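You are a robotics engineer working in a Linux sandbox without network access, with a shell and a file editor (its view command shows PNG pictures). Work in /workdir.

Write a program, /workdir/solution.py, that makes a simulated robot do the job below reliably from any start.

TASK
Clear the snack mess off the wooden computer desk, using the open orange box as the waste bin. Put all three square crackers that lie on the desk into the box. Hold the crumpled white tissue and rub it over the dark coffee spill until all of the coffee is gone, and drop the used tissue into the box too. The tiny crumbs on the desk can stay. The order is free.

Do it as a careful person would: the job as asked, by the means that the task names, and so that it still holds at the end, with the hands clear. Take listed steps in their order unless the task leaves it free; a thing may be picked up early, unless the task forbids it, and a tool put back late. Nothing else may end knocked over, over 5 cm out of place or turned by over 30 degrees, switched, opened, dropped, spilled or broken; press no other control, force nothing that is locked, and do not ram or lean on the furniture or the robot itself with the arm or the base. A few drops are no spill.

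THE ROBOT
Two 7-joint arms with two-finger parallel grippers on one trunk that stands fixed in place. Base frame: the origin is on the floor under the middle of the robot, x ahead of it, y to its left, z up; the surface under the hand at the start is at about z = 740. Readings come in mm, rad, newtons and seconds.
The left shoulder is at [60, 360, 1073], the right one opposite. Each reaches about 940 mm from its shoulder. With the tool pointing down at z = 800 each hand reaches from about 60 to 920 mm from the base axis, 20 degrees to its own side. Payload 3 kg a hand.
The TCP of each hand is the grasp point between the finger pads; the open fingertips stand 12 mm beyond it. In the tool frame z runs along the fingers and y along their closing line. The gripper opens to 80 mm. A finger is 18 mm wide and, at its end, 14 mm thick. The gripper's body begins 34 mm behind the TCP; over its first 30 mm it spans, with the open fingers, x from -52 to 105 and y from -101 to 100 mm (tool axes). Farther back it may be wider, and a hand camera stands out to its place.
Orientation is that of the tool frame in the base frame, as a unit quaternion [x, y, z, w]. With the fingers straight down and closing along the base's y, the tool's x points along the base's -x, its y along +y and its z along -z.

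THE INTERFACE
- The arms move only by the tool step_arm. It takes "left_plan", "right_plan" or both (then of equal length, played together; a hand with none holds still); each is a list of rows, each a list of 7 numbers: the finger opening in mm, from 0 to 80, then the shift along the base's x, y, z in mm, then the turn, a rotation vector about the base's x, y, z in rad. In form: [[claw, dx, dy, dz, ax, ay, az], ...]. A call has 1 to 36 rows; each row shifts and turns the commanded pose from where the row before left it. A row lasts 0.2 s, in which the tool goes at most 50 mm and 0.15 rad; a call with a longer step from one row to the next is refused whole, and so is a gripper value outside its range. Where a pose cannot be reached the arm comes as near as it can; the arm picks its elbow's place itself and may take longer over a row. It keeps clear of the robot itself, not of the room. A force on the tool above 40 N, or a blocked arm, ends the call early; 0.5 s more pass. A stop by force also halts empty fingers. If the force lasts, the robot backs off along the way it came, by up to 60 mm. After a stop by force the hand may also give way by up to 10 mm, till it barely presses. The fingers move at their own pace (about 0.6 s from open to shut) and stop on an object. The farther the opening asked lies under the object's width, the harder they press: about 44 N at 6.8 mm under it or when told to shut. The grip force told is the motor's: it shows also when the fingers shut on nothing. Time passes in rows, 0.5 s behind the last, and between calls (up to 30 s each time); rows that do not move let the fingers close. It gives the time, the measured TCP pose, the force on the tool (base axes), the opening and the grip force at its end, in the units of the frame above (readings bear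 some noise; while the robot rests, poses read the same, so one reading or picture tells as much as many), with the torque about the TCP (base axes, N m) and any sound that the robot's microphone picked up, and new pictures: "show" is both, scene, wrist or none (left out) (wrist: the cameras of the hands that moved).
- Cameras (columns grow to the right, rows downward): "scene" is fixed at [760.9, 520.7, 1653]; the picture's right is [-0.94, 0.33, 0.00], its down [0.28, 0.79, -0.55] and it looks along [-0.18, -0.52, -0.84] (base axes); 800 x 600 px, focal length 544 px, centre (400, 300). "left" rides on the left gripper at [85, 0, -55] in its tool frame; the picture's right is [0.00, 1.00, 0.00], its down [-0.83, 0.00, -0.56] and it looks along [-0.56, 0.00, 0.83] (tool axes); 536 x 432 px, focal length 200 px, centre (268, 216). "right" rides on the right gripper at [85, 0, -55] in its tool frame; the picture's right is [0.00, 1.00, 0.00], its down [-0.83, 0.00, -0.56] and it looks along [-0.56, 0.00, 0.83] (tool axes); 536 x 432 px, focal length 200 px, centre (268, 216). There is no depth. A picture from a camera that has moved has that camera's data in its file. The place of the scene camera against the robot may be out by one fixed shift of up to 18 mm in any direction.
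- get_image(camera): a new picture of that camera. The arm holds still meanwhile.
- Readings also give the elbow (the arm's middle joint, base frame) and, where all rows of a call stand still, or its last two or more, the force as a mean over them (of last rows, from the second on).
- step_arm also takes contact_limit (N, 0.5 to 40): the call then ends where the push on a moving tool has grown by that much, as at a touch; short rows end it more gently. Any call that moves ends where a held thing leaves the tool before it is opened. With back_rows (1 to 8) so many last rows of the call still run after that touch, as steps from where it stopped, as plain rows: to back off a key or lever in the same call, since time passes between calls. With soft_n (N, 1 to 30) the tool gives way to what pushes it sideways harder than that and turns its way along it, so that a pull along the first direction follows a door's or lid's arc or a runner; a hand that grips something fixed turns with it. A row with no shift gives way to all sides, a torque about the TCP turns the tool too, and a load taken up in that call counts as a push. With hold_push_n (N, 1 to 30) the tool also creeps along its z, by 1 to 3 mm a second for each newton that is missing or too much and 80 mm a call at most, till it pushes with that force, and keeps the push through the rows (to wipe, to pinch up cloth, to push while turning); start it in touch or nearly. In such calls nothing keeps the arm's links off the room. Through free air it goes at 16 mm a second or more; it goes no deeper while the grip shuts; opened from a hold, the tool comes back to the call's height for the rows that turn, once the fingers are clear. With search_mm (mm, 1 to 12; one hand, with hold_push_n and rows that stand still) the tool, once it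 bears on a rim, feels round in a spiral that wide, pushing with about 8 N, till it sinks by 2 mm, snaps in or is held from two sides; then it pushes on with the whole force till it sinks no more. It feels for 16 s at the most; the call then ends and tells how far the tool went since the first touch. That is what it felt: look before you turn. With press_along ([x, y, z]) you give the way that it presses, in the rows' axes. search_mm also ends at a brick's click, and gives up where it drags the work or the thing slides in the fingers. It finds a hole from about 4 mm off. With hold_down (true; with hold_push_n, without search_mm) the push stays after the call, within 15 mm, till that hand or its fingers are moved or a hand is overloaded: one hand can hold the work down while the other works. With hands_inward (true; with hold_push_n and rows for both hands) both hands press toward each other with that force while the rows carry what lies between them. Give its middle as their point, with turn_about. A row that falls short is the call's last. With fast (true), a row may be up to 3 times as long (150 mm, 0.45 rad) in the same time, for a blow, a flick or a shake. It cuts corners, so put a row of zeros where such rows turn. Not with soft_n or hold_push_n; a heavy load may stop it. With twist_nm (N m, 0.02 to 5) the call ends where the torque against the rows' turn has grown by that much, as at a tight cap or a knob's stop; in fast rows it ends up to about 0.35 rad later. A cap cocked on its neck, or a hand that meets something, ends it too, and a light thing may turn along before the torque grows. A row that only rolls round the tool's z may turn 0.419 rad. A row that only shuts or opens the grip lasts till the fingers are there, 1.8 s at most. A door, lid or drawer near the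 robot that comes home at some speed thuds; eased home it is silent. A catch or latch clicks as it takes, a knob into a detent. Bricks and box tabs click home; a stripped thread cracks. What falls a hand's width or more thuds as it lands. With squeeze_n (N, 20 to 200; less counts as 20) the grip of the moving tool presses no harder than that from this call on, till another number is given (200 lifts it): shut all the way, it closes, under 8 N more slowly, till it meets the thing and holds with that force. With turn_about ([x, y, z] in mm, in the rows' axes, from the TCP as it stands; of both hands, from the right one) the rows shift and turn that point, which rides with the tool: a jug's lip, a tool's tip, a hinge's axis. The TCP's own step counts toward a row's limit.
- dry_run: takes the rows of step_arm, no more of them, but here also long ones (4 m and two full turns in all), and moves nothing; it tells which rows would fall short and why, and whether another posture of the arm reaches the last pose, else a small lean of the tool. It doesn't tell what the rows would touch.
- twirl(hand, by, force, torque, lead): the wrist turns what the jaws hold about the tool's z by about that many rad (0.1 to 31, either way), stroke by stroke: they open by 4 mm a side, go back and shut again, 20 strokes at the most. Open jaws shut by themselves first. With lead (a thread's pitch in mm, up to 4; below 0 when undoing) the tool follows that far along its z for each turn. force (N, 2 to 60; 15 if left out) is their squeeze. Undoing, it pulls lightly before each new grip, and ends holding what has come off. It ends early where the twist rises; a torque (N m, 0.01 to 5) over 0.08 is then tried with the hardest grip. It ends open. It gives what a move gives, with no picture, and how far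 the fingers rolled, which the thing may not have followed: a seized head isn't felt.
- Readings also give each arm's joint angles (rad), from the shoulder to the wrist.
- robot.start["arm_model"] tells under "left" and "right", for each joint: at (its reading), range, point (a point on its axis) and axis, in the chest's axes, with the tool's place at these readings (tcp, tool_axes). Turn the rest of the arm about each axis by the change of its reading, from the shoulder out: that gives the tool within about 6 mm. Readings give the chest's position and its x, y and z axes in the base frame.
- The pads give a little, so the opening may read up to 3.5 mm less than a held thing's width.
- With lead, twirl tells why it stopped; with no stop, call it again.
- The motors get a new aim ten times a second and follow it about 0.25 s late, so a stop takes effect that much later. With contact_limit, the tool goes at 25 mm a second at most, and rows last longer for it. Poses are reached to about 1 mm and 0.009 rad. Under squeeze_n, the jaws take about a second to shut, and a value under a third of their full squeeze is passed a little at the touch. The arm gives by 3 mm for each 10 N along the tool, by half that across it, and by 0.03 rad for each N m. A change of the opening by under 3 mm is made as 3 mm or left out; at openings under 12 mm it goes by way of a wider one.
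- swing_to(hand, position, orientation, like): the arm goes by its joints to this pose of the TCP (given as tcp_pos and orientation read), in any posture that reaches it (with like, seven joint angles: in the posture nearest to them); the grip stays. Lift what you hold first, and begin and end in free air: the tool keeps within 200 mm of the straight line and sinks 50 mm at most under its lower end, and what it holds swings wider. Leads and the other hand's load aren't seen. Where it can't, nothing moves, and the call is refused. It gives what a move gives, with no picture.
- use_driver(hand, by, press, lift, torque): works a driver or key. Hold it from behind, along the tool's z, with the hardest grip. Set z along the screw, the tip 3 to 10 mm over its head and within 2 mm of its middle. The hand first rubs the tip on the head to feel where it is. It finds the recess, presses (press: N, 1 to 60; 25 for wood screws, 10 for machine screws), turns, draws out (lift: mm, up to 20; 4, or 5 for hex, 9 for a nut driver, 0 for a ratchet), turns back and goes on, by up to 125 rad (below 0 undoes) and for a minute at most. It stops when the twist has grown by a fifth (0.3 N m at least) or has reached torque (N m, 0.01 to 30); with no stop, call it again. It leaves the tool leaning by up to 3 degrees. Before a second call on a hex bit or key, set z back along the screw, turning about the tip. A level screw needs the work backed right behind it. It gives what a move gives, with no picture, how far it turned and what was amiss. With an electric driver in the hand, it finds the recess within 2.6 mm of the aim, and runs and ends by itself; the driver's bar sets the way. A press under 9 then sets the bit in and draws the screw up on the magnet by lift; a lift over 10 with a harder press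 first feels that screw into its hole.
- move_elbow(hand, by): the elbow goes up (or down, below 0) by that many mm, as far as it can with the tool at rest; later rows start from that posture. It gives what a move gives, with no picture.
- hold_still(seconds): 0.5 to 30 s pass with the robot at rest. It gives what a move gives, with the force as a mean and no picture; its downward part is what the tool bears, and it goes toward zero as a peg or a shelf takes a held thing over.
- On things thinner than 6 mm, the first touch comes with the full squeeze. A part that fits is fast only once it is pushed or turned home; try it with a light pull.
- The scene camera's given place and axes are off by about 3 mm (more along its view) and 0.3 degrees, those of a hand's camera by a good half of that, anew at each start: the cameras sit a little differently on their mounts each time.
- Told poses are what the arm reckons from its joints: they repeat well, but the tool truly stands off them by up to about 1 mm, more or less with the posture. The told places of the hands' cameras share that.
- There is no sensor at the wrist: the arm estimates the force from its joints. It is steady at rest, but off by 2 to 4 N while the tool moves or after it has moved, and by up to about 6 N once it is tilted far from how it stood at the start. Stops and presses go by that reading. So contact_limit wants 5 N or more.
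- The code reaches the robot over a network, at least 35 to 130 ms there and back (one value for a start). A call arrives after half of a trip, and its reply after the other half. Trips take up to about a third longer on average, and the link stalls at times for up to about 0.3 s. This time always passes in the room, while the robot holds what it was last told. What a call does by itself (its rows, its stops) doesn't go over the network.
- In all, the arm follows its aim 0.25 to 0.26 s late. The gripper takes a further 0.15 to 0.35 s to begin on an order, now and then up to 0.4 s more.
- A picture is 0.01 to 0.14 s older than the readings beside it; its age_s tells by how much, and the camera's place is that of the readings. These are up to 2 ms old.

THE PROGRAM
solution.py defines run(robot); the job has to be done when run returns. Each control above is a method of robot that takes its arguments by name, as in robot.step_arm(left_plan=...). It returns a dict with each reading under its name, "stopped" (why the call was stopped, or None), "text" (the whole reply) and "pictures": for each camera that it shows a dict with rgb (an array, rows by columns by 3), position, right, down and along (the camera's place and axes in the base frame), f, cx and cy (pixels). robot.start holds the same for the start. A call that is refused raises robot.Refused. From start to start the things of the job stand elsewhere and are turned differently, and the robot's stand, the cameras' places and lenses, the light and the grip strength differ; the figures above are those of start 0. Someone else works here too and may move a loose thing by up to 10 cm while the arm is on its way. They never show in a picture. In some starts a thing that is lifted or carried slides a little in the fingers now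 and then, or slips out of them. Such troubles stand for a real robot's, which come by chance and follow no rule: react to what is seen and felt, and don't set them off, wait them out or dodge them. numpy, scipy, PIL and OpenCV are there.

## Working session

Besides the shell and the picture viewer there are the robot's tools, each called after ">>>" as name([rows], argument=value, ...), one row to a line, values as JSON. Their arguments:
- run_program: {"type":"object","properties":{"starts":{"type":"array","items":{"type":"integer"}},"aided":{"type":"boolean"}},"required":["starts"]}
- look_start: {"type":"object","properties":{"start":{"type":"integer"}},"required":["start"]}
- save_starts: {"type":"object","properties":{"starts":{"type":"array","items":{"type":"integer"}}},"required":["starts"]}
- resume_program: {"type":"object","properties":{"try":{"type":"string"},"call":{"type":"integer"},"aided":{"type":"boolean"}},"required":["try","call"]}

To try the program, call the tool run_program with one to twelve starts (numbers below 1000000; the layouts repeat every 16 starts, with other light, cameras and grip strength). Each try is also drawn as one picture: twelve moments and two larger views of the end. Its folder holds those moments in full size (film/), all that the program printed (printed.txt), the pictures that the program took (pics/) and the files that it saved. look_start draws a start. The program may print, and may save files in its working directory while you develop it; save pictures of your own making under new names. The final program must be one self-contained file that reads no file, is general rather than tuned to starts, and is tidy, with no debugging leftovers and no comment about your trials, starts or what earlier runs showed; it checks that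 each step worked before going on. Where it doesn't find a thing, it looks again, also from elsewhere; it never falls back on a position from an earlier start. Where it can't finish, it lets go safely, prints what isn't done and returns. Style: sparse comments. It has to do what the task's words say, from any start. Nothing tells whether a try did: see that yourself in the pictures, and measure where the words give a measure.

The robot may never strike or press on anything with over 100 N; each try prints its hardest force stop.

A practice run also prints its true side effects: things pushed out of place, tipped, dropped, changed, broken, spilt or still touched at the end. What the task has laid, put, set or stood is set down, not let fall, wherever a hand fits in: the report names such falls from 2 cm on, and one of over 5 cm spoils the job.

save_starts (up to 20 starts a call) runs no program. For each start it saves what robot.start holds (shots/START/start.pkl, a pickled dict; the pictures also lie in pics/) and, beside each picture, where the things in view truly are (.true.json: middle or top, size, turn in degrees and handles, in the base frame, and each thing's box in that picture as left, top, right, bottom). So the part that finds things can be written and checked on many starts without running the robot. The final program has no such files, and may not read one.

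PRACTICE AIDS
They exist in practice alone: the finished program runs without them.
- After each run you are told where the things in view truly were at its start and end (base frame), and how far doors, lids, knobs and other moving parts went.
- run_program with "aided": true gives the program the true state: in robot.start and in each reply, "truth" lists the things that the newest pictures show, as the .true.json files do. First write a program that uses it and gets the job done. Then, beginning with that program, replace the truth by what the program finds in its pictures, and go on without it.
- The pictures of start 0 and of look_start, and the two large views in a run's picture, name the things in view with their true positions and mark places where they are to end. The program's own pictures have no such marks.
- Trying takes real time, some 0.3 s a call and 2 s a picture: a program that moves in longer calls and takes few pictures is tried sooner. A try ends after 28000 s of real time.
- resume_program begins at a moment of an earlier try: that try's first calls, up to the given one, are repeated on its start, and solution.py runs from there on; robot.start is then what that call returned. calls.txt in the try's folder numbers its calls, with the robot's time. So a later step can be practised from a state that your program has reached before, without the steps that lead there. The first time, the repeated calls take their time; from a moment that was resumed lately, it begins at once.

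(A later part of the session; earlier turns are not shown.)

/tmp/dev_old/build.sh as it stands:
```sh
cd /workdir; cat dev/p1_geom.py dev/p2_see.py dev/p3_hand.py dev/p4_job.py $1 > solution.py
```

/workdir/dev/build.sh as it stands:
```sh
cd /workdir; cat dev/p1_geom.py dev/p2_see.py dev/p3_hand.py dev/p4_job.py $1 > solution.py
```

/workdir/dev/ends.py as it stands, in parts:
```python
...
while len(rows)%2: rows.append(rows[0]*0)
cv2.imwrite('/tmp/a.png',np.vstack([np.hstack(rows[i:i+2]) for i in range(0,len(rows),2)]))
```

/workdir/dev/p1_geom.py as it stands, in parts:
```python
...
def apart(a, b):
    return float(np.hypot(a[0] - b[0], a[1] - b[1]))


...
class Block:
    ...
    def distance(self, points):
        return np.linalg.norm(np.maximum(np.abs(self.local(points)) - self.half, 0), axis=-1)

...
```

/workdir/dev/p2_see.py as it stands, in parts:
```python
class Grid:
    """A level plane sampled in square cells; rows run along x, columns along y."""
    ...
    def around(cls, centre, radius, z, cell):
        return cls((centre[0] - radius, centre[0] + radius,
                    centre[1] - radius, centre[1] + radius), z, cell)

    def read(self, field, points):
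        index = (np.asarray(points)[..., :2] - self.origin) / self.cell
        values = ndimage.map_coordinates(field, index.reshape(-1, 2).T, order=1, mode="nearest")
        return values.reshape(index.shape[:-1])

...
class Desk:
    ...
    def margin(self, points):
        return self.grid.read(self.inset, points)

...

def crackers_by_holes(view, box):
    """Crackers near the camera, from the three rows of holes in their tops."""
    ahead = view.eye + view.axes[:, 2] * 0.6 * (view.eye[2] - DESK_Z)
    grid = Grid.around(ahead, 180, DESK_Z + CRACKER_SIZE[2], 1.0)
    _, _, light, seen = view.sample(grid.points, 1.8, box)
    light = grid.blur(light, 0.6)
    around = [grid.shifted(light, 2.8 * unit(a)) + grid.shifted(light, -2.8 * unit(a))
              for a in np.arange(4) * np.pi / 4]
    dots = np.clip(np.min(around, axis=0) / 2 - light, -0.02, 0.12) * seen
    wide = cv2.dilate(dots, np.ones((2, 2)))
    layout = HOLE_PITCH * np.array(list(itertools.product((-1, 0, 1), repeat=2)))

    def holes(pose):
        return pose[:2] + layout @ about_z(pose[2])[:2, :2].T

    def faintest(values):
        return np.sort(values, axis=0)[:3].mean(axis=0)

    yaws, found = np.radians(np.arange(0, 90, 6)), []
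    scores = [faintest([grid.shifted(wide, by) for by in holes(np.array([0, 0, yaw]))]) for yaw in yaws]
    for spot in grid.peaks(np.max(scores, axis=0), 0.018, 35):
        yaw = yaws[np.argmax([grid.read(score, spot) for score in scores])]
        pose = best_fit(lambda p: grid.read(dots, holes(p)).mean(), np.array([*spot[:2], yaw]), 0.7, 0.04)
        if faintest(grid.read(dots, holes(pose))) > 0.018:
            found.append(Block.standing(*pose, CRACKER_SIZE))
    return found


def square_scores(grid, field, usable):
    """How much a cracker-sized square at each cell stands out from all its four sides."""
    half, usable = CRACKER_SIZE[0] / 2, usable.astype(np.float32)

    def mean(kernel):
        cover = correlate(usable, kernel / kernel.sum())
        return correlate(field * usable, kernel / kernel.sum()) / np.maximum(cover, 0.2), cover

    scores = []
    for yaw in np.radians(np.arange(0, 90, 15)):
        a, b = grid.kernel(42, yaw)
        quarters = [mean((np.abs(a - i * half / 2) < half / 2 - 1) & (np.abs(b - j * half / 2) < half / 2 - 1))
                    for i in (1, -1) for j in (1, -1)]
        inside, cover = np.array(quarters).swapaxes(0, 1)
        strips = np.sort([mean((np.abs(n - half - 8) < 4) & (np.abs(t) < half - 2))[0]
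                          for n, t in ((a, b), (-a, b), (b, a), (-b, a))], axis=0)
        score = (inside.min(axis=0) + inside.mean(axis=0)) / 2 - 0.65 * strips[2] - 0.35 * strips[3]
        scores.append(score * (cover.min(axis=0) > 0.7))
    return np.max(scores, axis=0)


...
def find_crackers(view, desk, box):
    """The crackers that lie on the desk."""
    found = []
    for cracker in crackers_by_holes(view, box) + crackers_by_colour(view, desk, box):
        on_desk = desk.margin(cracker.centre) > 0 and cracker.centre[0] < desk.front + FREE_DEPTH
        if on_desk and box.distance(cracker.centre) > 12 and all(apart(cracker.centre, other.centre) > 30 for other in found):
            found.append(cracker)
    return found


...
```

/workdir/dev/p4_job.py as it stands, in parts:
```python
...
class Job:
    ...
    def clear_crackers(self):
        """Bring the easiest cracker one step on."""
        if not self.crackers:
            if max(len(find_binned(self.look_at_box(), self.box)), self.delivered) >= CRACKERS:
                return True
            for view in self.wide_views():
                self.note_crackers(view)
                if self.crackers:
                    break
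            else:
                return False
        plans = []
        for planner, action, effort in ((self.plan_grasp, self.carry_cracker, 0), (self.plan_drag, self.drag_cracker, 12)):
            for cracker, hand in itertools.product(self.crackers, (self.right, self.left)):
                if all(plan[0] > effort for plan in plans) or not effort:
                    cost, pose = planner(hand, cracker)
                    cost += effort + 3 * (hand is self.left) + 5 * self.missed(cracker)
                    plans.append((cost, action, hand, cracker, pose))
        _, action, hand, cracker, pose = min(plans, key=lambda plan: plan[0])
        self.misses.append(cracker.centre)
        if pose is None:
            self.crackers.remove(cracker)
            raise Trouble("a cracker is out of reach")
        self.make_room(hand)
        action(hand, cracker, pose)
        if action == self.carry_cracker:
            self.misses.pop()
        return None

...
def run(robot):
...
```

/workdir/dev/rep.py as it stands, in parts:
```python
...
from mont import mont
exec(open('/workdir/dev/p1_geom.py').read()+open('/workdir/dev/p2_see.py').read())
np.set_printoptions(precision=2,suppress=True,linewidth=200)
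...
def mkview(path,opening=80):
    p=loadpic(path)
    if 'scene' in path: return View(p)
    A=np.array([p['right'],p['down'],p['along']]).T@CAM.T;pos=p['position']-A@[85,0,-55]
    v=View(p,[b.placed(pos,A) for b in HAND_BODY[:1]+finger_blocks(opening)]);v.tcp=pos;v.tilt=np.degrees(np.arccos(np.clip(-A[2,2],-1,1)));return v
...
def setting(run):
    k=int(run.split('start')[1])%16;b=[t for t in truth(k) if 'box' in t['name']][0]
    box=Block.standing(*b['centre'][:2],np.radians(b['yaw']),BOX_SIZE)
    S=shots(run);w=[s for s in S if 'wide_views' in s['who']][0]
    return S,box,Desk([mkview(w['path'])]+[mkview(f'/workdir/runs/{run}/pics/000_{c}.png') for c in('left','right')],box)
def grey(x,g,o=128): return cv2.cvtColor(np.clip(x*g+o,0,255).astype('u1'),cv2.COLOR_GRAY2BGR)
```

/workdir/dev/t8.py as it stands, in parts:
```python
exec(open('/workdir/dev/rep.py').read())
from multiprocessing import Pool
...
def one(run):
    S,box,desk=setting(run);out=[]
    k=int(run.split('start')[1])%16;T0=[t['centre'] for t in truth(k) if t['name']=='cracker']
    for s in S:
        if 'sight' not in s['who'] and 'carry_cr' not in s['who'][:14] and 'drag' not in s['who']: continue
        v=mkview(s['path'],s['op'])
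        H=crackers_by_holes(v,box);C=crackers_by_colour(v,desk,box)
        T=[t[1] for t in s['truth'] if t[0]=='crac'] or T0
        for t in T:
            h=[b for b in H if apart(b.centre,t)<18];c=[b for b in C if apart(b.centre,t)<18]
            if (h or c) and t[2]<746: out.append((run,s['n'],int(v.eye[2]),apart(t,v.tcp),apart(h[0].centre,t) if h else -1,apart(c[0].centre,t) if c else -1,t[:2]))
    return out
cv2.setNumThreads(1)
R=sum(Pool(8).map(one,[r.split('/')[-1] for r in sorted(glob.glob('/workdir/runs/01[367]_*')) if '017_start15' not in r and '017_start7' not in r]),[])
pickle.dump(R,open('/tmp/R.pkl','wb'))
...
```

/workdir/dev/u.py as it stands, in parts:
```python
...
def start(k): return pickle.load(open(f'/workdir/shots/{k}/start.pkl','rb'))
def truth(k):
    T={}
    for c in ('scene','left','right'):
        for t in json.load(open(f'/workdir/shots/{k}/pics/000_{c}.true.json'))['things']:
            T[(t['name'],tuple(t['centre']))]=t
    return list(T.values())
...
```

View /workdir/runs/018_start7/film.png

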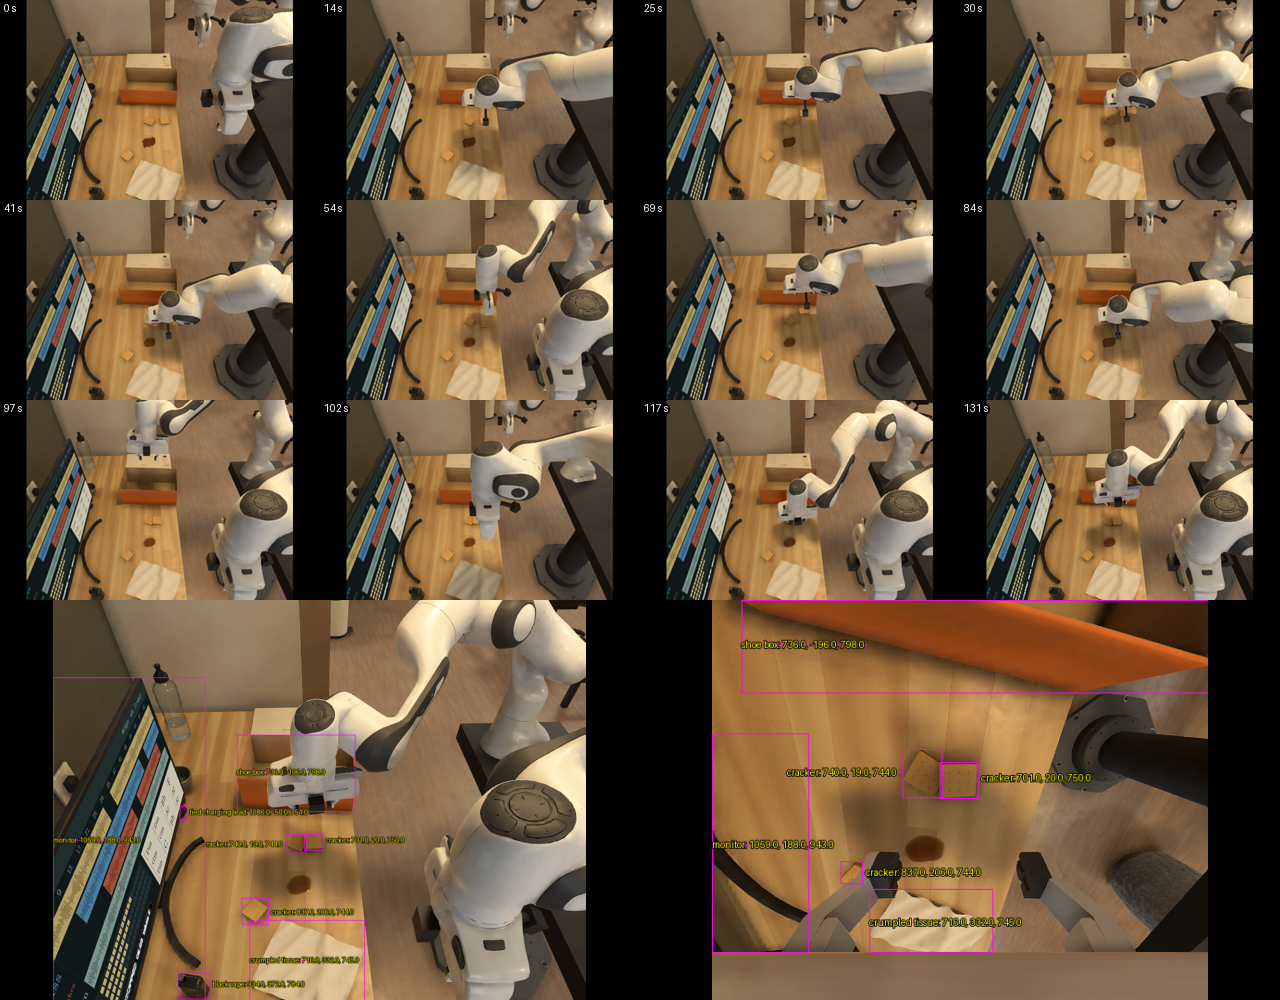

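```bash
cd /workdir && sed -i "s#01\[367\]_\*#01[3678]_*#; s#Pool(8)#Pool(2)#" dev/t8.py && cat > dev/t9.py <<'EOF'
exec(open('/workdir/dev/rep.py').read())
from multiprocessing import Pool
import pickle,inspect
src=open('/workdir/dev/p2_see.py').read()
body=src[src.index('def crackers_by_holes'):src.index('def square_scores')]
V={}
def variant(name,*reps):
    b=body
    for a,c in reps:
        assert a in b,a
        b=b.replace(a,c)
    g=dict(globals());exec(b,g);V[name]=g['crackers_by_holes']
variant('old')
variant('8dir',("np.arange(4) * np.pi / 4","np.arange(8) * np.pi / 8"))
variant('8dir.015',("np.arange(4) * np.pi / 4","np.arange(8) * np.pi / 8"),("0.018","0.015"))
def one(run):
    S,box,desk=setting(run);out=[]
    k=int(run.split('start')[1])%16;T0=[t['centre'] for t in truth(k) if t['name']=='cracker']
    for s in S:
        if 'sight' not in s['who'] and 'carry_cr' not in s['who'][:14] and 'drag' not in s['who']: continue
        if not s['truth']: continue
        v=mkview(s['path'],s['op'])
        T=[t[1] for t in s['truth'] if t[0]=='crac']
        H={n:f(v,box) for n,f in V.items()}
        for t in T:
            if t[2]>746: continue
            e={n:min([apart(b.centre,t) for b in h if apart(b.centre,t)<20],default=-1) for n,h in H.items()}
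            if max(e.values())>=0: out.append((run,s['n'],int(v.eye[2]),apart(t,v.tcp),e))
        for n,h in H.items():
            for b in h:
                if all(apart(b.centre,t)>=20 for t in T) and desk.margin(b.centre)>0 and box.distance(b.centre)>12: print('false',n,run,s['n'],b.centre)
    return out
cv2.setNumThreads(1)
R=sum(Pool(2).map(one,[r.split('/')[-1] for r in sorted(glob.glob('/workdir/runs/01[378]_*'))]),[])
for n in V:
    for nm,rows in(('target',[r for r in R if r[3]<30]),('other',[r for r in R if r[3]>=30])):
        print(n,nm,len(rows),'found',sum(r[4][n]>=0 for r in rows),'off>7',sum(r[4][n]>7 for r in rows))
EOF
time python3 dev/t9.py
```

```text
false old 013_start15 82 [666.74  37.24 744.  ]
false 8dir 013_start15 82 [666.73  37.26 744.  ]
false 8dir.015 013_start15 82 [666.73  37.26 744.  ]
false old 013_start15 84 [666.    38.64 744.  ]
false 8dir 013_start15 84 [666.    38.64 744.  ]
false 8dir.015 013_start15 84 [666.    38.64 744.  ]
false old 013_start15 86 [664.78  39.38 744.  ]
false 8dir 013_start15 86 [664.78  39.38 744.  ]
false 8dir.015 013_start15 86 [664.78  39.38 744.  ]
false old 013_start15 92 [666.85  37.25 744.  ]
false 8dir 013_start15 92 [666.85  37.26 744.  ]
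false 8dir.015 013_start15 92 [666.85  37.26 744.  ]
false old 013_start15 94 [665.75  38.55 744.  ]
false 8dir 013_start15 94 [665.77  38.57 744.  ]
false 8dir.015 013_start15 94 [665.77  38.57 744.  ]
false old 013_start15 96 [665.2   39.56 744.  ]
false 8dir 013_start15 96 [665.22  39.56 744.  ]
false 8dir.015 013_start15 96 [665.22  39.56 744.  ]
false old 013_start15 102 [666.99  37.55 744.  ]
false 8dir 013_start15 102 [666.99  37.53 744.  ]
false 8dir.015 013_start15 102 [666.99  37.53 744.  ]
false old 013_start10 62 [1070.19  -99.55  744.  ]
false old 017_start7 14 [660.49   4.39 744.  ]
false 8dir 017_start7 14 [660.49   4.36 744.  ]
false 8dir.015 017_start7 14 [660.49   4.36 744.  ]
false old 017_start7 17 [660.25   4.6  744.  ]
false 8dir 017_start7 17 [660.29   4.58 744.  ]
false 8dir.015 017_start7 17 [660.29   4.58 744.  ]
false old 017_start7 19 [659.95   4.15 744.  ]
false 8dir 017_start7 19 [659.91   4.15 744.  ]
false 8dir.015 017_start7 19 [659.91   4.15 744.  ]
false old 017_start7 21 [659.95   3.5  744.  ]
false 8dir 017_start7 21 [659.96   3.5  744.  ]
false 8dir.015 017_start7 21 [659.96   3.5  744.  ]
false old 017_start7 27 [660.35   4.79 744.  ]
false 8dir 017_start7 27 [660.39   4.81 744.  ]
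false 8dir.015 017_start7 27 [660.39   4.81 744.  ]
false old 017_start7 29 [660.01   4.08 744.  ]
false 8dir 017_start7 29 [660.01   4.08 744.  ]
false 8dir.015 017_start7 29 [660.01   4.08 744.  ]
false old 017_start7 31 [660.07   3.22 744.  ]
false 8dir 017_start7 31 [660.08   3.21 744.  ]
false 8dir.015 017_start7 31 [660.08   3.21 744.  ]
false old 017_start7 37 [660.4    4.85 744.  ]
false 8dir 017_start7 37 [660.4    4.85 744.  ]
false 8dir.015 017_start7 37 [660.4    4.85 744.  ]
false old 017_start7 39 [659.72   3.93 744.  ]
false 8dir 017_start7 39 [659.74   3.93 744.  ]
false 8dir.015 017_start7 39 [659.74   3.93 744.  ]
false old 017_start7 41 [660.18   3.42 744.  ]
false 8dir 017_start7 41 [660.18   3.44 744.  ]
false 8dir.015 017_start7 41 [660.18   3.44 744.  ]
false old 017_start7 47 [660.29   4.27 744.  ]
false 8dir 017_start7 47 [660.26   4.19 744.  ]
false 8dir.015 017_start7 47 [660.26   4.19 744.  ]
old target 146 found 144 off>7 3
old other 94 found 93 off>7 19
8dir target 146 found 145 off>7 1
8dir other 94 found 93 off>7 6
8dir.015 target 146 found 146 off>7 2
8dir.015 other 94 found 93 off>7 6
real	1m13.193s
user	2m5.512s
sys	0m3.627s
```

```bash
cd /workdir && cat > dev/t10.py <<'EOF'
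exec(open('/workdir/dev/rep.py').read())
from multiprocessing import Pool
src=open('/workdir/dev/p2_see.py').read()
body=src[src.index('def crackers_by_holes'):src.index('def square_scores')]
body=body.replace("np.arange(4) * np.pi / 4","np.arange(8) * np.pi / 8").replace("    return found","    return found,grid,dots,light")
exec(body.replace('def crackers_by_holes','def cbh'))
def one(run):
    S,box,desk=setting(run);out=[]
    for s in S:
        if 'sight' not in s['who'] and 'carry_cr' not in s['who'][:14] and 'drag' not in s['who']: continue
        if not s['truth']: continue
        v=mkview(s['path'],s['op'])
        T=[t[1] for t in s['truth'] if t[0]=='crac' and t[1][2]<746]
        H,grid,dots,light=cbh(v,box)
        for b in H:
            for t in T:
                if 7<apart(b.centre,t)<20:
                    g=Grid.around(t,40,748,0.4)
                    a=np.hstack([grey(grid.read(light,g.points)-np.median(grid.read(light,g.points)),300),grey(grid.read(dots,g.points),1500,40)])
                    c=((b.centre[:2]-g.origin)/g.cell).astype(int);cv2.circle(a,(int(c[1]),int(c[0])),3,(0,0,255),-1)
                    out.append(a);print(run,s['n'],int(v.eye[2]),round(apart(t,v.tcp)),b.centre,t)
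    return out
cv2.setNumThreads(1)
R=sum(Pool(2).map(one,[r.split('/')[-1] for r in sorted(glob.glob('/workdir/runs/01[378]_*'))]),[])
while len(R)%3:R.append(R[0]*0)
cv2.imwrite('/tmp/a.png',np.vstack([np.hstack(R[i:i+3]) for i in range(0,len(R),3)]))
EOF
python3 dev/t10.py
```

```text
013_start1 9 818 49 [813.2  65.1 744. ] [809.0, 74.0, 744.0]
013_start15 10 816 54 [910.28 112.31 744.  ] [920.0, 105.0, 744.0]
013_start15 10 816 118 [860.9   26.24 744.  ] [865.0, 20.0, 744.0]
013_start15 49 808 108 [944.71  85.43 744.  ] [951.0, 82.0, 744.0]
018_start15 16 898 108 [887.2  130.74 744.  ] [880.0, 134.0, 744.0]
018_start15 18 808 94 [776.38 -13.99 744.  ] [778.0, -21.0, 744.0]
018_start15 18 808 16 [860.45  25.52 744.  ] [865.0, 20.0, 744.0]
```

View /tmp/a.png

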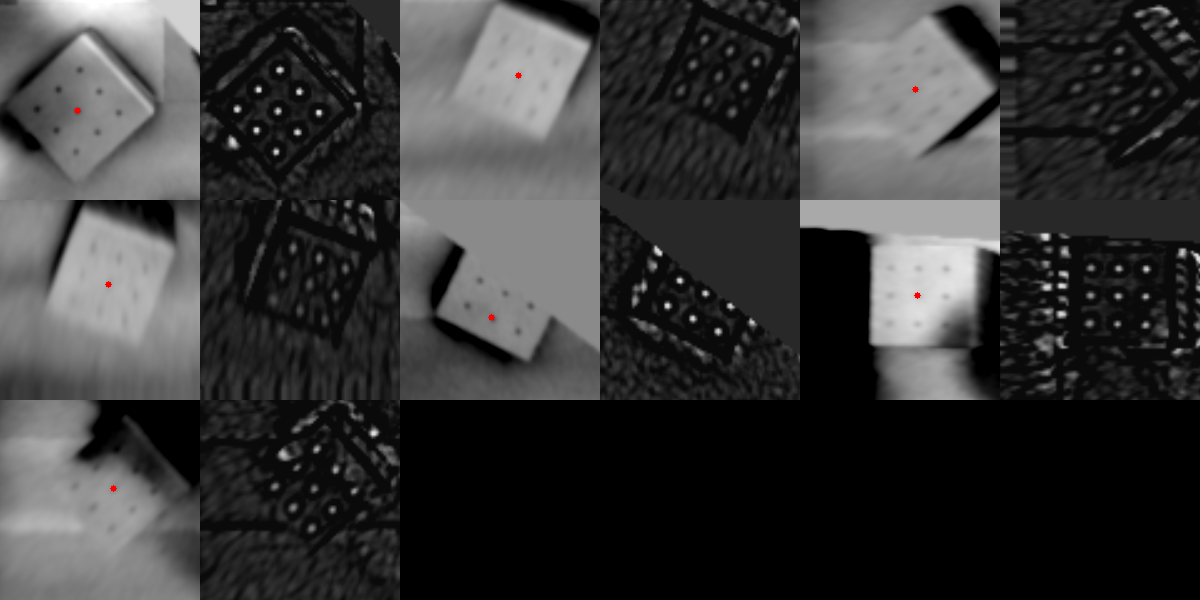

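```bash
cd /workdir && python3 - <<'EOF'
import re
def sub(path,a,b):
    s=open(path).read(); assert s.count(a)==1,(path,a,s.count(a)); open(path,'w').write(s.replace(a,b))
sub('dev/p2_see.py',"np.arange(4) * np.pi / 4","np.arange(8) * np.pi / 8")
sub('dev/p2_see.py',"""        if on_desk and box.distance(cracker.centre) > 12 and all(apart(cracker.centre, other.centre) > 30 for other in found):
""","""        new = all(apart(cracker.centre, other.centre) > 30 for other in found)
        if on_desk and new and box.distance(cracker.centre) > 12:
""")
sub('dev/p4_job.py',"""        plans = []
        for planner, action, effort in ((self.plan_grasp, self.carry_cracker, 0), (self.plan_drag, self.drag_cracker, 12)):
""","""        plans = []
        for planner, action, effort in ((self.plan_grasp, self.carry_cracker, 0),
                                        (self.plan_drag, self.drag_cracker, 12)):
""")
EOF
sh dev/build.sh; wc solution.py; awk 'length>120{print FILENAME": "FNR": "length}' solution.py; python3 -m pyflakes solution.py 2>&1 | head; grep -n "#" solution.py; python3 - <<'EOF'
import ast,re,collections
s=open('/workdir/solution.py').read();t=ast.parse(s)
names=[n.name for n in ast.walk(t) if isinstance(n,(ast.FunctionDef,ast.ClassDef))]
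names+=[x.id for n in t.body if isinstance(n,ast.Assign) for tg in n.targets for x in ast.walk(tg) if isinstance(x,ast.Name)]
print([n for n in set(names) if len(re.findall(r'\b'+n+r'\b',s))<2])
print(re.findall(r'open\(|truth|log\.txt',s))
EOF
sed -n 145,156p solution.py; grep -n -B3 "^def steps_between\|^def shortfall" solution.py
```

```text
 1171  6128 54624 solution.py
python3.13: No module named pyflakes
16:FREE_DEPTH = 440.0  # from the desk's front edge to just before the monitor
28:GENTLE_OPENING = CRACKER_SIZE[0] - 2.5  # about 10 N; crackers are brittle
29:HAND_OFF_CENTRE = 27.0  # the camera makes the hand wider on one side
435:        # Seen at a slant, the cracker's sides widen its outline.
494:    # Sheen makes wood pale too, but only at a low angle and without a sharp outline.
558:        # The last joint tells which way round the hand has turned.
636:            # The force reading wanders, so a touch counts only when it comes again at the same height.
753:    # Looking
822:    # Planning
924:    # Handling
948:        # From very near, the hand's shadow can hide a cracker that has not moved.
987:        # A fixed depth, not a held push: a fingertip that slides off the edge must not drop.
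[]
[]
def touch_height(tilt):
    """TCP height at which the fingertips meet the desk."""
    return DESK_Z + FINGERTIP * np.cos(tilt) + FINGER_HALF_WIDTH * abs(np.sin(tilt))


class Grid:
    """A level plane sampled in square cells; rows run along x, columns along y."""

    def __init__(self, area, z, cell):
        self.origin, self.cell = np.array([area[0], area[2]], float), cell
        x = area[0] + cell * np.arange(round((area[1] - area[0]) / cell))
        y = area[2] + cell * np.arange(round((area[3] - area[2]) / cell))
523-                and points[:, 1].mean() > box.centre[1] - box.half[1]):
524-            return points
525-    return find_clean_tissue(view, desk, box)
526:def steps_between(start, goal, stride):
--
683-        self.rise()
684-
685-
686:def shortfall(value, wanted, scale):
```

```bash
cd /workdir && printf '\n\n' >> dev/p2_see.py && sh dev/build.sh && sed -n 522,530p solution.py && python3 - <<'EOF'
import re
s=open('/workdir/solution.py').read()
print('triple blanks',s.count('\n\n\n\n'),'tail',repr(s[-60:]))
print([m.start() for m in re.finditer(r'(?<!\n\n)\n(def|class) ',s) if not s[:m.start()].rstrip().split('\n')[-1].startswith('@')])
exec(compile(s,'solution.py','exec'),{})
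EOF
cp solution.py dev/final_a.py
```

```text
        if (grid.area(blob) > 5000 and is_coffee(red, yellow, light)[blob].mean() < 0.15
                and points[:, 1].mean() > box.centre[1] - box.half[1]):
            return points
    return find_clean_tissue(view, desk, box)


def steps_between(start, goal, stride):
    """Rows of (shift, turn) from one pose to another."""
    shift = goal.pos - start.pos
triple blanks 0 tail '       if not done:\n            print(f"Not done: {what}.")\n'
[]
```

>>> run_program(starts=[208,209,210,211,212,213,214,215,216,217,218,219])

```text
start 208: the program ran to its end; ended at 346 s after 177 calls; force stops 0; side effects: none; picture: runs/019_start208/film.png
truly, at the start (base frame, mm): cracker middle [724.0, 36.0, 744.0], turned 141.0 degrees; shoe box middle [744.0, -210.0, 798.0], turned 5.0 degrees; cracker middle [810.0, 91.0, 744.0], turned -141.0 degrees; cracker middle [861.0, 253.0, 744.0], turned 98.0 degrees; crumpled tissue middle [716.0, 382.0, 745.0], its own corners [[599.0, 351.0, 742.0], [775.0, 278.0, 741.0], [835.0, 414.0, 740.0], [656.0, 486.0, 747.0]], 98% lying open
truly, at the end (base frame, mm): shoe box middle [744.0, -210.0, 798.0], turned 5.0 degrees; cracker middle [778.0, -181.0, 748.0], turned -175.0 degrees; crumpled tissue middle [697.0, -237.0, 761.0], its own corners [[620.0, -180.0, 765.0], [661.0, -309.0, 744.0], [747.0, -237.0, 746.0], [740.0, -223.0, 796.0]], 42% lying open; white laptop lid middle [745.0, -440.0, 754.0], turned to -0.0 degrees (shut 0.0, open 110.0); white laptop middle [750.0, -440.0, 745.0], turned 180.0 degrees
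truly, parts that move: white laptop lid turns from 0 (shut) to 110 (open) degrees: -0 at the start, -0 to -0 on the way, -0 at the end; monitor power key slides from 0 (shut) to 2 (open) mm: -0 at the start, -0 to -0 on the way, -0 at the end; black laptop lid turns from 0 (shut) to 110 (open) degrees: 94 at the start, 94 to 94 on the way, 94 at the end; black laptop power key slides from 0 (shut) to 2 (open) mm: -0 at the start, -0 to -0 on the way, -0 at the end

start 209: the program ran to its end; ended at 383 s after 187 calls; force stops 1, the hardest at 40 N; side effects: none; picture: runs/019_start209/film.png
truly, at the start (base frame, mm): cracker middle [690.0, -15.0, 744.0], turned -113.0 degrees; shoe box middle [782.0, -165.0, 798.0], turned 1.0 degrees; cracker middle [825.0, 25.0, 744.0], turned -47.0 degrees; cracker middle [888.0, 119.0, 744.0], turned 80.0 degrees; crumpled tissue middle [766.0, 332.0, 745.0], its own corners [[649.0, 301.0, 742.0], [825.0, 228.0, 741.0], [885.0, 364.0, 740.0], [706.0, 436.0, 747.0]], 98% lying open
truly, at the end (base frame, mm): cracker middle [746.0, -188.0, 748.0], turned 90.0 degrees; shoe box middle [782.0, -165.0, 798.0], turned 1.0 degrees; cracker middle [746.0, -139.0, 748.0], turned 0.0 degrees; cracker middle [820.0, -191.0, 748.0], turned 0.0 degrees; crumpled tissue middle [751.0, -201.0, 766.0], its own corners [[708.0, -211.0, 767.0], [735.0, -241.0, 822.0], [827.0, -238.0, 759.0], [787.0, -178.0, 782.0]], 29% lying open; white laptop lid middle [795.0, -490.0, 754.0], turned to -0.0 degrees (shut 0.0, open 110.0); white laptop middle [800.0, -490.0, 745.0], turned 180.0 degrees
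truly, parts that move: white laptop lid turns from 0 (shut) to 110 (open) degrees: -0 at the start, -0 to -0 on the way, -0 at the end; monitor power key slides from 0 (shut) to 2 (open) mm: -0 at the start, -0 to -0 on the way, -0 at the end; black laptop power key slides from 0 (shut) to 2 (open) mm: -0 at the start, -0 to -0 on the way, -0 at the end; black laptop lid turns from 0 (shut) to 110 (open) degrees: 94 at the start, 94 to 94 on the way, 94 at the end

start 210: the program ran to its end; ended at 321 s after 164 calls; force stops 0; side effects: none; picture: runs/019_start210/film.png
truly, at the start (base frame, mm): cracker middle [664.0, -44.0, 744.0], turned 141.0 degrees; shoe box middle [818.0, -298.0, 798.0], turned 173.0 degrees; cracker middle [837.0, 140.0, 744.0], turned -7.0 degrees; cracker middle [664.0, 159.0, 744.0], turned -175.0 degrees; crumpled tissue middle [716.0, 282.0, 745.0], its own corners [[599.0, 251.0, 742.0], [775.0, 178.0, 741.0], [835.0, 314.0, 740.0], [656.0, 386.0, 747.0]], 98% lying open
truly, at the end (base frame, mm): cracker middle [784.0, -326.0, 748.0], turned 85.0 degrees; shoe box middle [818.0, -298.0, 798.0], turned 173.0 degrees; crumpled tissue middle [782.0, -255.0, 771.0], its own corners [[761.0, -298.0, 773.0], [796.0, -320.0, 799.0], [852.0, -227.0, 762.0], [739.0, -196.0, 812.0]], 35% lying open; white laptop lid middle [745.0, -540.0, 754.0], turned to -0.0 degrees (shut 0.0, open 110.0); white laptop middle [750.0, -540.0, 745.0], turned 180.0 degrees
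truly, parts that move: monitor power key slides from 0 (shut) to 2 (open) mm: -0 at the start, -0 to -0 on the way, -0 at the end; white laptop lid turns from 0 (shut) to 110 (open) degrees: -0 at the start, -0 to -0 on the way, -0 at the end; black laptop lid turns from 0 (shut) to 110 (open) degrees: 94 at the start, 94 to 94 on the way, 94 at the end; black laptop power key slides from 0 (shut) to 2 (open) mm: -0 at the start, -0 to -0 on the way, -0 at the end

start 211: the program ran to its end; ended at 388 s after 183 calls; force stops 0; side effects: none; picture: runs/019_start211/film.png
truly, at the start (base frame, mm): cracker middle [623.0, -31.0, 744.0], turned -56.0 degrees; shoe box middle [814.0, -212.0, 798.0], turned 87.0 degrees; cracker middle [793.0, 28.0, 744.0], turned 131.0 degrees; cracker middle [858.0, 122.0, 744.0], turned -86.0 degrees; crumpled tissue middle [716.0, 332.0, 745.0], its own corners [[599.0, 301.0, 742.0], [775.0, 228.0, 741.0], [835.0, 364.0, 740.0], [656.0, 436.0, 747.0]], 98% lying open
truly, at the end (base frame, mm): shoe box middle [814.0, -212.0, 798.0], turned 87.0 degrees; cracker middle [792.0, -173.0, 748.0], turned -3.0 degrees; crumpled tissue middle [793.0, -245.0, 767.0], its own corners [[801.0, -150.0, 770.0], [723.0, -222.0, 755.0], [806.0, -281.0, 744.0], [863.0, -278.0, 803.0]], 43% lying open; white laptop lid middle [745.0, -490.0, 754.0], turned to -0.0 degrees (shut 0.0, open 110.0); white laptop middle [750.0, -490.0, 745.0], turned 180.0 degrees
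truly, parts that move: white laptop lid turns from 0 (shut) to 110 (open) degrees: -0 at the start, -0 to -0 on the way, -0 at the end; monitor power key slides from 0 (shut) to 2 (open) mm: -0 at the start, -0 to -0 on the way, -0 at the end; black laptop power key slides from 0 (shut) to 2 (open) mm: -0 at the start, -0 to -0 on the way, -0 at the end; black laptop lid turns from 0 (shut) to 110 (open) degrees: 94 at the start, 94 to 94 on the way, 94 at the end
Trying again: the cracker is not where it was.

start 212: the program ran to its end; ended at 297 s after 144 calls; force stops 0; side effects: none; picture: runs/019_start212/film.png
truly, at the start (base frame, mm): cracker middle [633.0, -83.0, 744.0], turned 119.0 degrees; shoe box middle [755.0, -250.0, 798.0], turned 0.0 degrees; cracker middle [643.0, 1.0, 744.0], turned 131.0 degrees; cracker middle [733.0, -61.0, 744.0], turned 69.0 degrees; crumpled tissue middle [716.0, 282.0, 745.0], its own corners [[599.0, 251.0, 742.0], [775.0, 178.0, 741.0], [835.0, 314.0, 740.0], [656.0, 386.0, 747.0]], 98% lying open; white laptop lid middle [745.0, -540.0, 754.0], turned to -0.0 degrees (shut 0.0, open 110.0)
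truly, at the end (base frame, mm): shoe box middle [755.0, -250.0, 798.0], turned 0.0 degrees; cracker middle [721.0, -226.0, 748.0], turned 180.0 degrees; cracker middle [793.0, -231.0, 748.0], turned 90.0 degrees; crumpled tissue middle [698.0, -281.0, 764.0], its own corners [[611.0, -266.0, 753.0], [681.0, -319.0, 803.0], [788.0, -297.0, 757.0], [731.0, -262.0, 795.0]], 34% lying open; white laptop lid middle [745.0, -540.0, 754.0], turned to -0.0 degrees (shut 0.0, open 110.0); white laptop middle [750.0, -540.0, 745.0], turned 180.0 degrees
truly, parts that move: white laptop lid turns from 0 (shut) to 110 (open) degrees: -0 at the start, -0 to -0 on the way, -0 at the end; monitor power key slides from 0 (shut) to 2 (open) mm: -0 at the start, -0 to -0 on the way, -0 at the end; black laptop lid turns from 0 (shut) to 110 (open) degrees: 94 at the start, 94 to 94 on the way, 94 at the end; black laptop power key slides from 0 (shut) to 2 (open) mm: -0 at the start, -0 to -0 on the way, -0 at the end

start 213: the program ran to its end; ended at 412 s after 198 calls; force stops 0; side effects: none; picture: runs/019_start213/film.png
truly, at the start (base frame, mm): cracker middle [722.0, 87.0, 744.0], turned -164.0 degrees; shoe box middle [755.0, -150.0, 798.0], turned 0.0 degrees; cracker middle [635.0, 115.0, 744.0], turned -46.0 degrees; cracker middle [783.0, 16.0, 744.0], turned -156.0 degrees; crumpled tissue middle [716.0, 382.0, 745.0], its own corners [[599.0, 351.0, 742.0], [775.0, 278.0, 741.0], [835.0, 414.0, 740.0], [656.0, 486.0, 747.0]], 98% lying open
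truly, at the end (base frame, mm): cracker middle [791.0, -127.0, 748.0], turned -90.0 degrees; shoe box middle [755.0, -150.0, 798.0], turned 0.0 degrees; crumpled tissue middle [713.0, -120.0, 771.0], its own corners [[706.0, -216.0, 767.0], [750.0, -118.0, 744.0], [722.0, -58.0, 819.0], [700.0, -114.0, 780.0]], 25% lying open; white laptop lid middle [745.0, -440.0, 754.0], turned to -0.0 degrees (shut 0.0, open 110.0); white laptop middle [750.0, -440.0, 745.0], turned 180.0 degrees
truly, parts that move: monitor power key slides from 0 (shut) to 2 (open) mm: -0 at the start, -0 to -0 on the way, -0 at the end; white laptop lid turns from 0 (shut) to 110 (open) degrees: -0 at the start, -0 to -0 on the way, -0 at the end; black laptop lid turns from 0 (shut) to 110 (open) degrees: 94 at the start, 94 to 94 on the way, 94 at the end; black laptop power key slides from 0 (shut) to 2 (open) mm: -0 at the start, -0 to -0 on the way, -0 at the end
Trying again: a finger came down on something.
Trying again: the cracker is not where it was.

start 214: the program ran to its end; ended at 384 s after 200 calls; force stops 0; side effects: none; picture: runs/019_start214/film.png
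truly, at the start (base frame, mm): cracker middle [870.0, 186.0, 744.0], turned 77.0 degrees; shoe box middle [755.0, -150.0, 798.0], turned 0.0 degrees; cracker middle [765.0, 29.0, 744.0], turned -73.0 degrees; cracker middle [627.0, 138.0, 744.0], turned 128.0 degrees; crumpled tissue middle [716.0, 382.0, 745.0], its own corners [[599.0, 351.0, 742.0], [775.0, 278.0, 741.0], [835.0, 414.0, 740.0], [656.0, 486.0, 747.0]], 98% lying open
truly, at the end (base frame, mm): shoe box middle [755.0, -150.0, 798.0], turned 0.0 degrees; cracker middle [788.0, -121.0, 748.0], turned -90.0 degrees; crumpled tissue middle [707.0, -130.0, 770.0], its own corners [[668.0, -209.0, 793.0], [759.0, -178.0, 784.0], [740.0, -66.0, 744.0], [665.0, -77.0, 792.0]], 38% lying open; white laptop lid middle [745.0, -440.0, 754.0], turned to -0.0 degrees (shut 0.0, open 110.0); white laptop middle [750.0, -440.0, 745.0], turned 180.0 degrees
truly, parts that move: white laptop lid turns from 0 (shut) to 110 (open) degrees: -0 at the start, -0 to -0 on the way, -0 at the end; monitor power key slides from 0 (shut) to 2 (open) mm: -0 at the start, -0 to -0 on the way, -0 at the end; black laptop power key slides from 0 (shut) to 2 (open) mm: -0 at the start, -0 to -0 on the way, -0 at the end; black laptop lid turns from 0 (shut) to 110 (open) degrees: 94 at the start, 94 to 94 on the way, 94 at the end
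Trying again: the right hand closed on nothing.

start 215: the program ran to its end; ended at 323 s after 158 calls; force stops 0; side effects: none; picture: runs/019_start215/film.png
truly, at the start (base frame, mm): cracker middle [660.0, 16.0, 744.0], turned 4.0 degrees; shoe box middle [736.0, -196.0, 798.0], turned -4.0 degrees; cracker middle [738.0, 18.0, 744.0], turned 64.0 degrees; cracker middle [837.0, 206.0, 744.0], turned -126.0 degrees; crumpled tissue middle [716.0, 332.0, 745.0], its own corners [[599.0, 301.0, 742.0], [775.0, 228.0, 741.0], [835.0, 364.0, 740.0], [656.0, 436.0, 747.0]], 98% lying open
truly, at the end (base frame, mm): cracker middle [700.0, -165.0, 748.0], turned -4.0 degrees; shoe box middle [736.0, -196.0, 798.0], turned -4.0 degrees; cracker middle [771.0, -176.0, 748.0], turned 176.0 degrees; cracker middle [773.0, -173.0, 757.0], turned -4.0 degrees; crumpled tissue middle [774.0, -167.0, 766.0], its own corners [[830.0, -244.0, 766.0], [819.0, -134.0, 746.0], [699.0, -114.0, 744.0], [743.0, -173.0, 765.0]], 32% lying open; white laptop lid middle [745.0, -490.0, 754.0], turned to -0.0 degrees (shut 0.0, open 110.0); white laptop middle [750.0, -490.0, 745.0], turned 180.0 degrees
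truly, parts that move: monitor power key slides from 0 (shut) to 2 (open) mm: -0 at the start, -0 to -0 on the way, -0 at the end; white laptop lid turns from 0 (shut) to 110 (open) degrees: -0 at the start, -0 to -0 on the way, -0 at the end; black laptop power key slides from 0 (shut) to 2 (open) mm: -0 at the start, -0 to -0 on the way, -0 at the end; black laptop lid turns from 0 (shut) to 110 (open) degrees: 94 at the start, 94 to 94 on the way, 94 at the end

start 216: the program ran to its end; ended at 346 s after 178 calls; force stops 0; side effects: none; picture: runs/019_start216/film.png
truly, at the start (base frame, mm): cracker middle [660.0, 131.0, 744.0], turned 93.0 degrees; shoe box middle [755.0, -150.0, 798.0], turned 0.0 degrees; cracker middle [785.0, 49.0, 744.0], turned -104.0 degrees; cracker middle [870.0, 187.0, 744.0], turned 104.0 degrees; crumpled tissue middle [716.0, 382.0, 745.0], its own corners [[599.0, 351.0, 742.0], [775.0, 278.0, 741.0], [835.0, 414.0, 740.0], [656.0, 486.0, 747.0]], 98% lying open
truly, at the end (base frame, mm): shoe box middle [755.0, -150.0, 798.0], turned 0.0 degrees; cracker middle [725.0, -131.0, 757.0], turned -89.0 degrees; cracker middle [794.0, -126.0, 748.0], turned 180.0 degrees; crumpled tissue middle [723.0, -120.0, 772.0], its own corners [[794.0, -133.0, 765.0], [777.0, -72.0, 763.0], [656.0, -123.0, 762.0], [674.0, -134.0, 822.0]], 30% lying open; white laptop lid middle [745.0, -440.0, 754.0], turned to -0.0 degrees (shut 0.0, open 110.0); white laptop middle [750.0, -440.0, 745.0], turned 180.0 degrees
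truly, parts that move: monitor power key slides from 0 (shut) to 2 (open) mm: -0 at the start, -0 to -0 on the way, -0 at the end; white laptop lid turns from 0 (shut) to 110 (open) degrees: -0 at the start, -0 to -0 on the way, -0 at the end; black laptop power key slides from 0 (shut) to 2 (open) mm: -0 at the start, -0 to -0 on the way, -0 at the end; black laptop lid turns from 0 (shut) to 110 (open) degrees: 94 at the start, 94 to 94 on the way, 94 at the end

start 217: the program ran to its end; ended at 358 s after 184 calls; force stops 0; side effects: none; picture: runs/019_start217/film.png
truly, at the start (base frame, mm): cracker middle [648.0, 25.0, 744.0], turned 138.0 degrees; shoe box middle [755.0, -150.0, 798.0], turned 0.0 degrees; cracker middle [731.0, 19.0, 744.0], turned -175.0 degrees; cracker middle [825.0, 252.0, 744.0], turned -22.0 degrees; crumpled tissue middle [716.0, 382.0, 745.0], its own corners [[599.0, 351.0, 742.0], [775.0, 278.0, 741.0], [835.0, 414.0, 740.0], [656.0, 486.0, 747.0]], 98% lying open
truly, at the end (base frame, mm): cracker middle [719.0, -125.0, 748.0], turned -91.0 degrees; shoe box middle [755.0, -150.0, 798.0], turned 0.0 degrees; cracker middle [719.0, -123.0, 757.0], turned -180.0 degrees; cracker middle [791.0, -126.0, 748.0], turned 90.0 degrees; crumpled tissue middle [705.0, -123.0, 775.0], its own corners [[788.0, -145.0, 768.0], [723.0, -58.0, 796.0], [638.0, -136.0, 744.0], [666.0, -147.0, 827.0]], 36% lying open; white laptop lid middle [745.0, -440.0, 754.0], turned to -0.0 degrees (shut 0.0, open 110.0); white laptop middle [750.0, -440.0, 745.0], turned 180.0 degrees
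truly, parts that move: white laptop lid turns from 0 (shut) to 110 (open) degrees: -0 at the start, -0 to -0 on the way, -0 at the end; monitor power key slides from 0 (shut) to 2 (open) mm: -0 at the start, -0 to -0 on the way, -0 at the end; black laptop power key slides from 0 (shut) to 2 (open) mm: -0 at the start, -0 to -0 on the way, -0 at the end; black laptop lid turns from 0 (shut) to 110 (open) degrees: 94 at the start, 94 to 94 on the way, 94 at the end
Trying again: the cracker is not where it was.

start 218: the program ran to its end; ended at 381 s after 201 calls; force stops 0; side effects: none; picture: runs/019_start218/film.png
truly, at the start (base frame, mm): cracker middle [860.0, 38.0, 744.0], turned 109.0 degrees; shoe box middle [755.0, -200.0, 798.0], turned 0.0 degrees; cracker middle [622.0, 31.0, 744.0], turned -171.0 degrees; cracker middle [874.0, 169.0, 744.0], turned -98.0 degrees; crumpled tissue middle [716.0, 332.0, 745.0], its own corners [[599.0, 301.0, 742.0], [775.0, 228.0, 741.0], [835.0, 364.0, 740.0], [656.0, 436.0, 747.0]], 98% lying open
truly, at the end (base frame, mm): shoe box middle [755.0, -200.0, 798.0], turned 0.0 degrees; cracker middle [791.0, -175.0, 748.0], turned -90.0 degrees; cracker middle [721.0, -225.0, 748.0], turned 180.0 degrees; crumpled tissue middle [717.0, -169.0, 765.0], its own corners [[672.0, -217.0, 787.0], [705.0, -227.0, 780.0], [781.0, -147.0, 746.0], [723.0, -111.0, 812.0]], 29% lying open; white laptop lid middle [745.0, -490.0, 754.0], turned to -0.0 degrees (shut 0.0, open 110.0); white laptop middle [750.0, -490.0, 745.0], turned 180.0 degrees
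truly, parts that move: monitor power key slides from 0 (shut) to 2 (open) mm: -0 at the start, -0 to -0 on the way, -0 at the end; white laptop lid turns from 0 (shut) to 110 (open) degrees: -0 at the start, -0 to -0 on the way, -0 at the end; black laptop power key slides from 0 (shut) to 2 (open) mm: -0 at the start, -0 to -0 on the way, -0 at the end; black laptop lid turns from 0 (shut) to 110 (open) degrees: 94 at the start, 94 to 94 on the way, 94 at the end
Trying again: the cracker is not where it was.

start 219: the program ran to its end; ended at 369 s after 180 calls; force stops 0; side effects: none; picture: runs/019_start219/film.png
truly, at the start (base frame, mm): cracker middle [616.0, 64.0, 744.0], turned 111.0 degrees; shoe box middle [740.0, -216.0, 798.0], turned 13.0 degrees; cracker middle [851.0, 32.0, 744.0], turned -66.0 degrees; cracker middle [861.0, 308.0, 744.0], turned -19.0 degrees; crumpled tissue middle [716.0, 332.0, 745.0], its own corners [[599.0, 301.0, 742.0], [775.0, 228.0, 741.0], [835.0, 364.0, 740.0], [656.0, 436.0, 747.0]], 98% lying open; white laptop lid middle [745.0, -490.0, 754.0], turned to -0.0 degrees (shut 0.0, open 110.0)
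truly, at the end (base frame, mm): cracker middle [701.0, -202.0, 748.0], turned -167.0 degrees; shoe box middle [740.0, -216.0, 798.0], turned 13.0 degrees; cracker middle [783.0, -232.0, 748.0], turned -167.0 degrees; crumpled tissue middle [706.0, -251.0, 761.0], its own corners [[629.0, -271.0, 753.0], [685.0, -308.0, 780.0], [752.0, -234.0, 746.0], [737.0, -214.0, 803.0]], 33% lying open; white laptop lid middle [745.0, -490.0, 754.0], turned to -0.0 degrees (shut 0.0, open 110.0); white laptop middle [750.0, -490.0, 745.0], turned 180.0 degrees
truly, parts that move: white laptop lid turns from 0 (shut) to 110 (open) degrees: -0 at the start, -0 to -0 on the way, -0 at the end; monitor power key slides from 0 (shut) to 2 (open) mm: -0 at the start, -0 to -0 on the way, -0 at the end; black laptop lid turns from 0 (shut) to 110 (open) degrees: 94 at the start, 94 to 94 on the way, 94 at the end; black laptop power key slides from 0 (shut) to 2 (open) mm: -0 at the start, -0 to -0 on the way, -0 at the end
```

```bash
cd /workdir && ls runs/019_start209 runs/019_start209/film; ls runs/019_start209/pics | grep png | tr '\n' ' '; echo; head -5 runs/019_start209/calls.txt | cut -c1-250; grep -n -i "stop" runs/019_start209/calls.txt | cut -c1-260 | head -40; cat dev/ends.py
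```

```text
runs/019_start209:
calls.txt
film
film.png
pics
printed.txt
solution.py

runs/019_start209/film:
00_0s.png
01_20s.png
02_45s.png
03_69s.png
04_95s.png
05_117s.png
06_149s.png
07_177s.png
08_222s.png
09_260s.png
10_334s.png
11_383s.png
000_left.png 000_right.png 000_scene.png 002_right.png 006_left.png 009_left.png 011_left.png 013_left.png 024_left.png 028_right.png 031_right.png 033_right.png 041_right.png 049_right.png 053_left.png 056_left.png 058_left.png 069_left.png 073_right.png 075_right.png 078_right.png 085_right.png 094_right.png 098_left.png 101_left.png 103_left.png 114_left.png 118_right.png 120_right.png 122_right.png 129_right.png 138_right.png 139_right.png 142_left.png 144_left.png 153_right.png 154_right.png 166_right.png 181_right.png 193_right.png 196_right.png 202_left.png 205_right.png 208_right.png 215_right.png 223_right.png 
1 3.1 s step_arm
2 3.1 s get_image
3 6.4 s step_arm
4 8.2 s step_arm
5 8.2 s get_image
# per run: box before the tissue, box at the end, spill before, spill after, enhanced difference
exec(open('/workdir/dev/rep.py').read())
rows=[]
for run in sys.argv[1:]:
    S,box,desk=setting(run)
    L=[s for s in S if s['who'].startswith('view<look_at_box<bin_t')]
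    row=[]
    for s in (L[0],L[-1]):
        v=mkview(s['path'],s['op'])
        g=Grid.around(box.centre,170,750,340/220);px,_=v.project(g.points)
        row.append(cv2.convertScaleAbs(cv2.remap(cv2.imread(s['path']),px,None,cv2.INTER_LINEAR),alpha=1.6))
    sp=[s for s in S if 'look_at_spill' in s['who']]
    c=find_coffee(mkview(sp[1]['path'],sp[1]['op']),desk,box).mean(0);g=Grid.around(c,110,740,1);Y=[]
    for s in (sp[1],sp[-1]):
        v=mkview(s['path'],s['op']);px,_=v.project(g.points)
        row.append(cv2.convertScaleAbs(cv2.remap(cv2.imread(s['path']),px,None,cv2.INTER_LINEAR),alpha=1.2));Y.append(v.sample(g.points)[1])
    cv2.putText(row[0],run.split('start')[1],(4,20),0,0.7,(0,0,255),2)
    rows.append(np.hstack(row))
    print(run,'passes',len(sp)-2)
while len(rows)%2: rows.append(rows[0]*0)
cv2.imwrite('/tmp/a.png',np.vstack([np.hstack(rows[i:i+2]) for i in range(0,len(rows),2)]))
```

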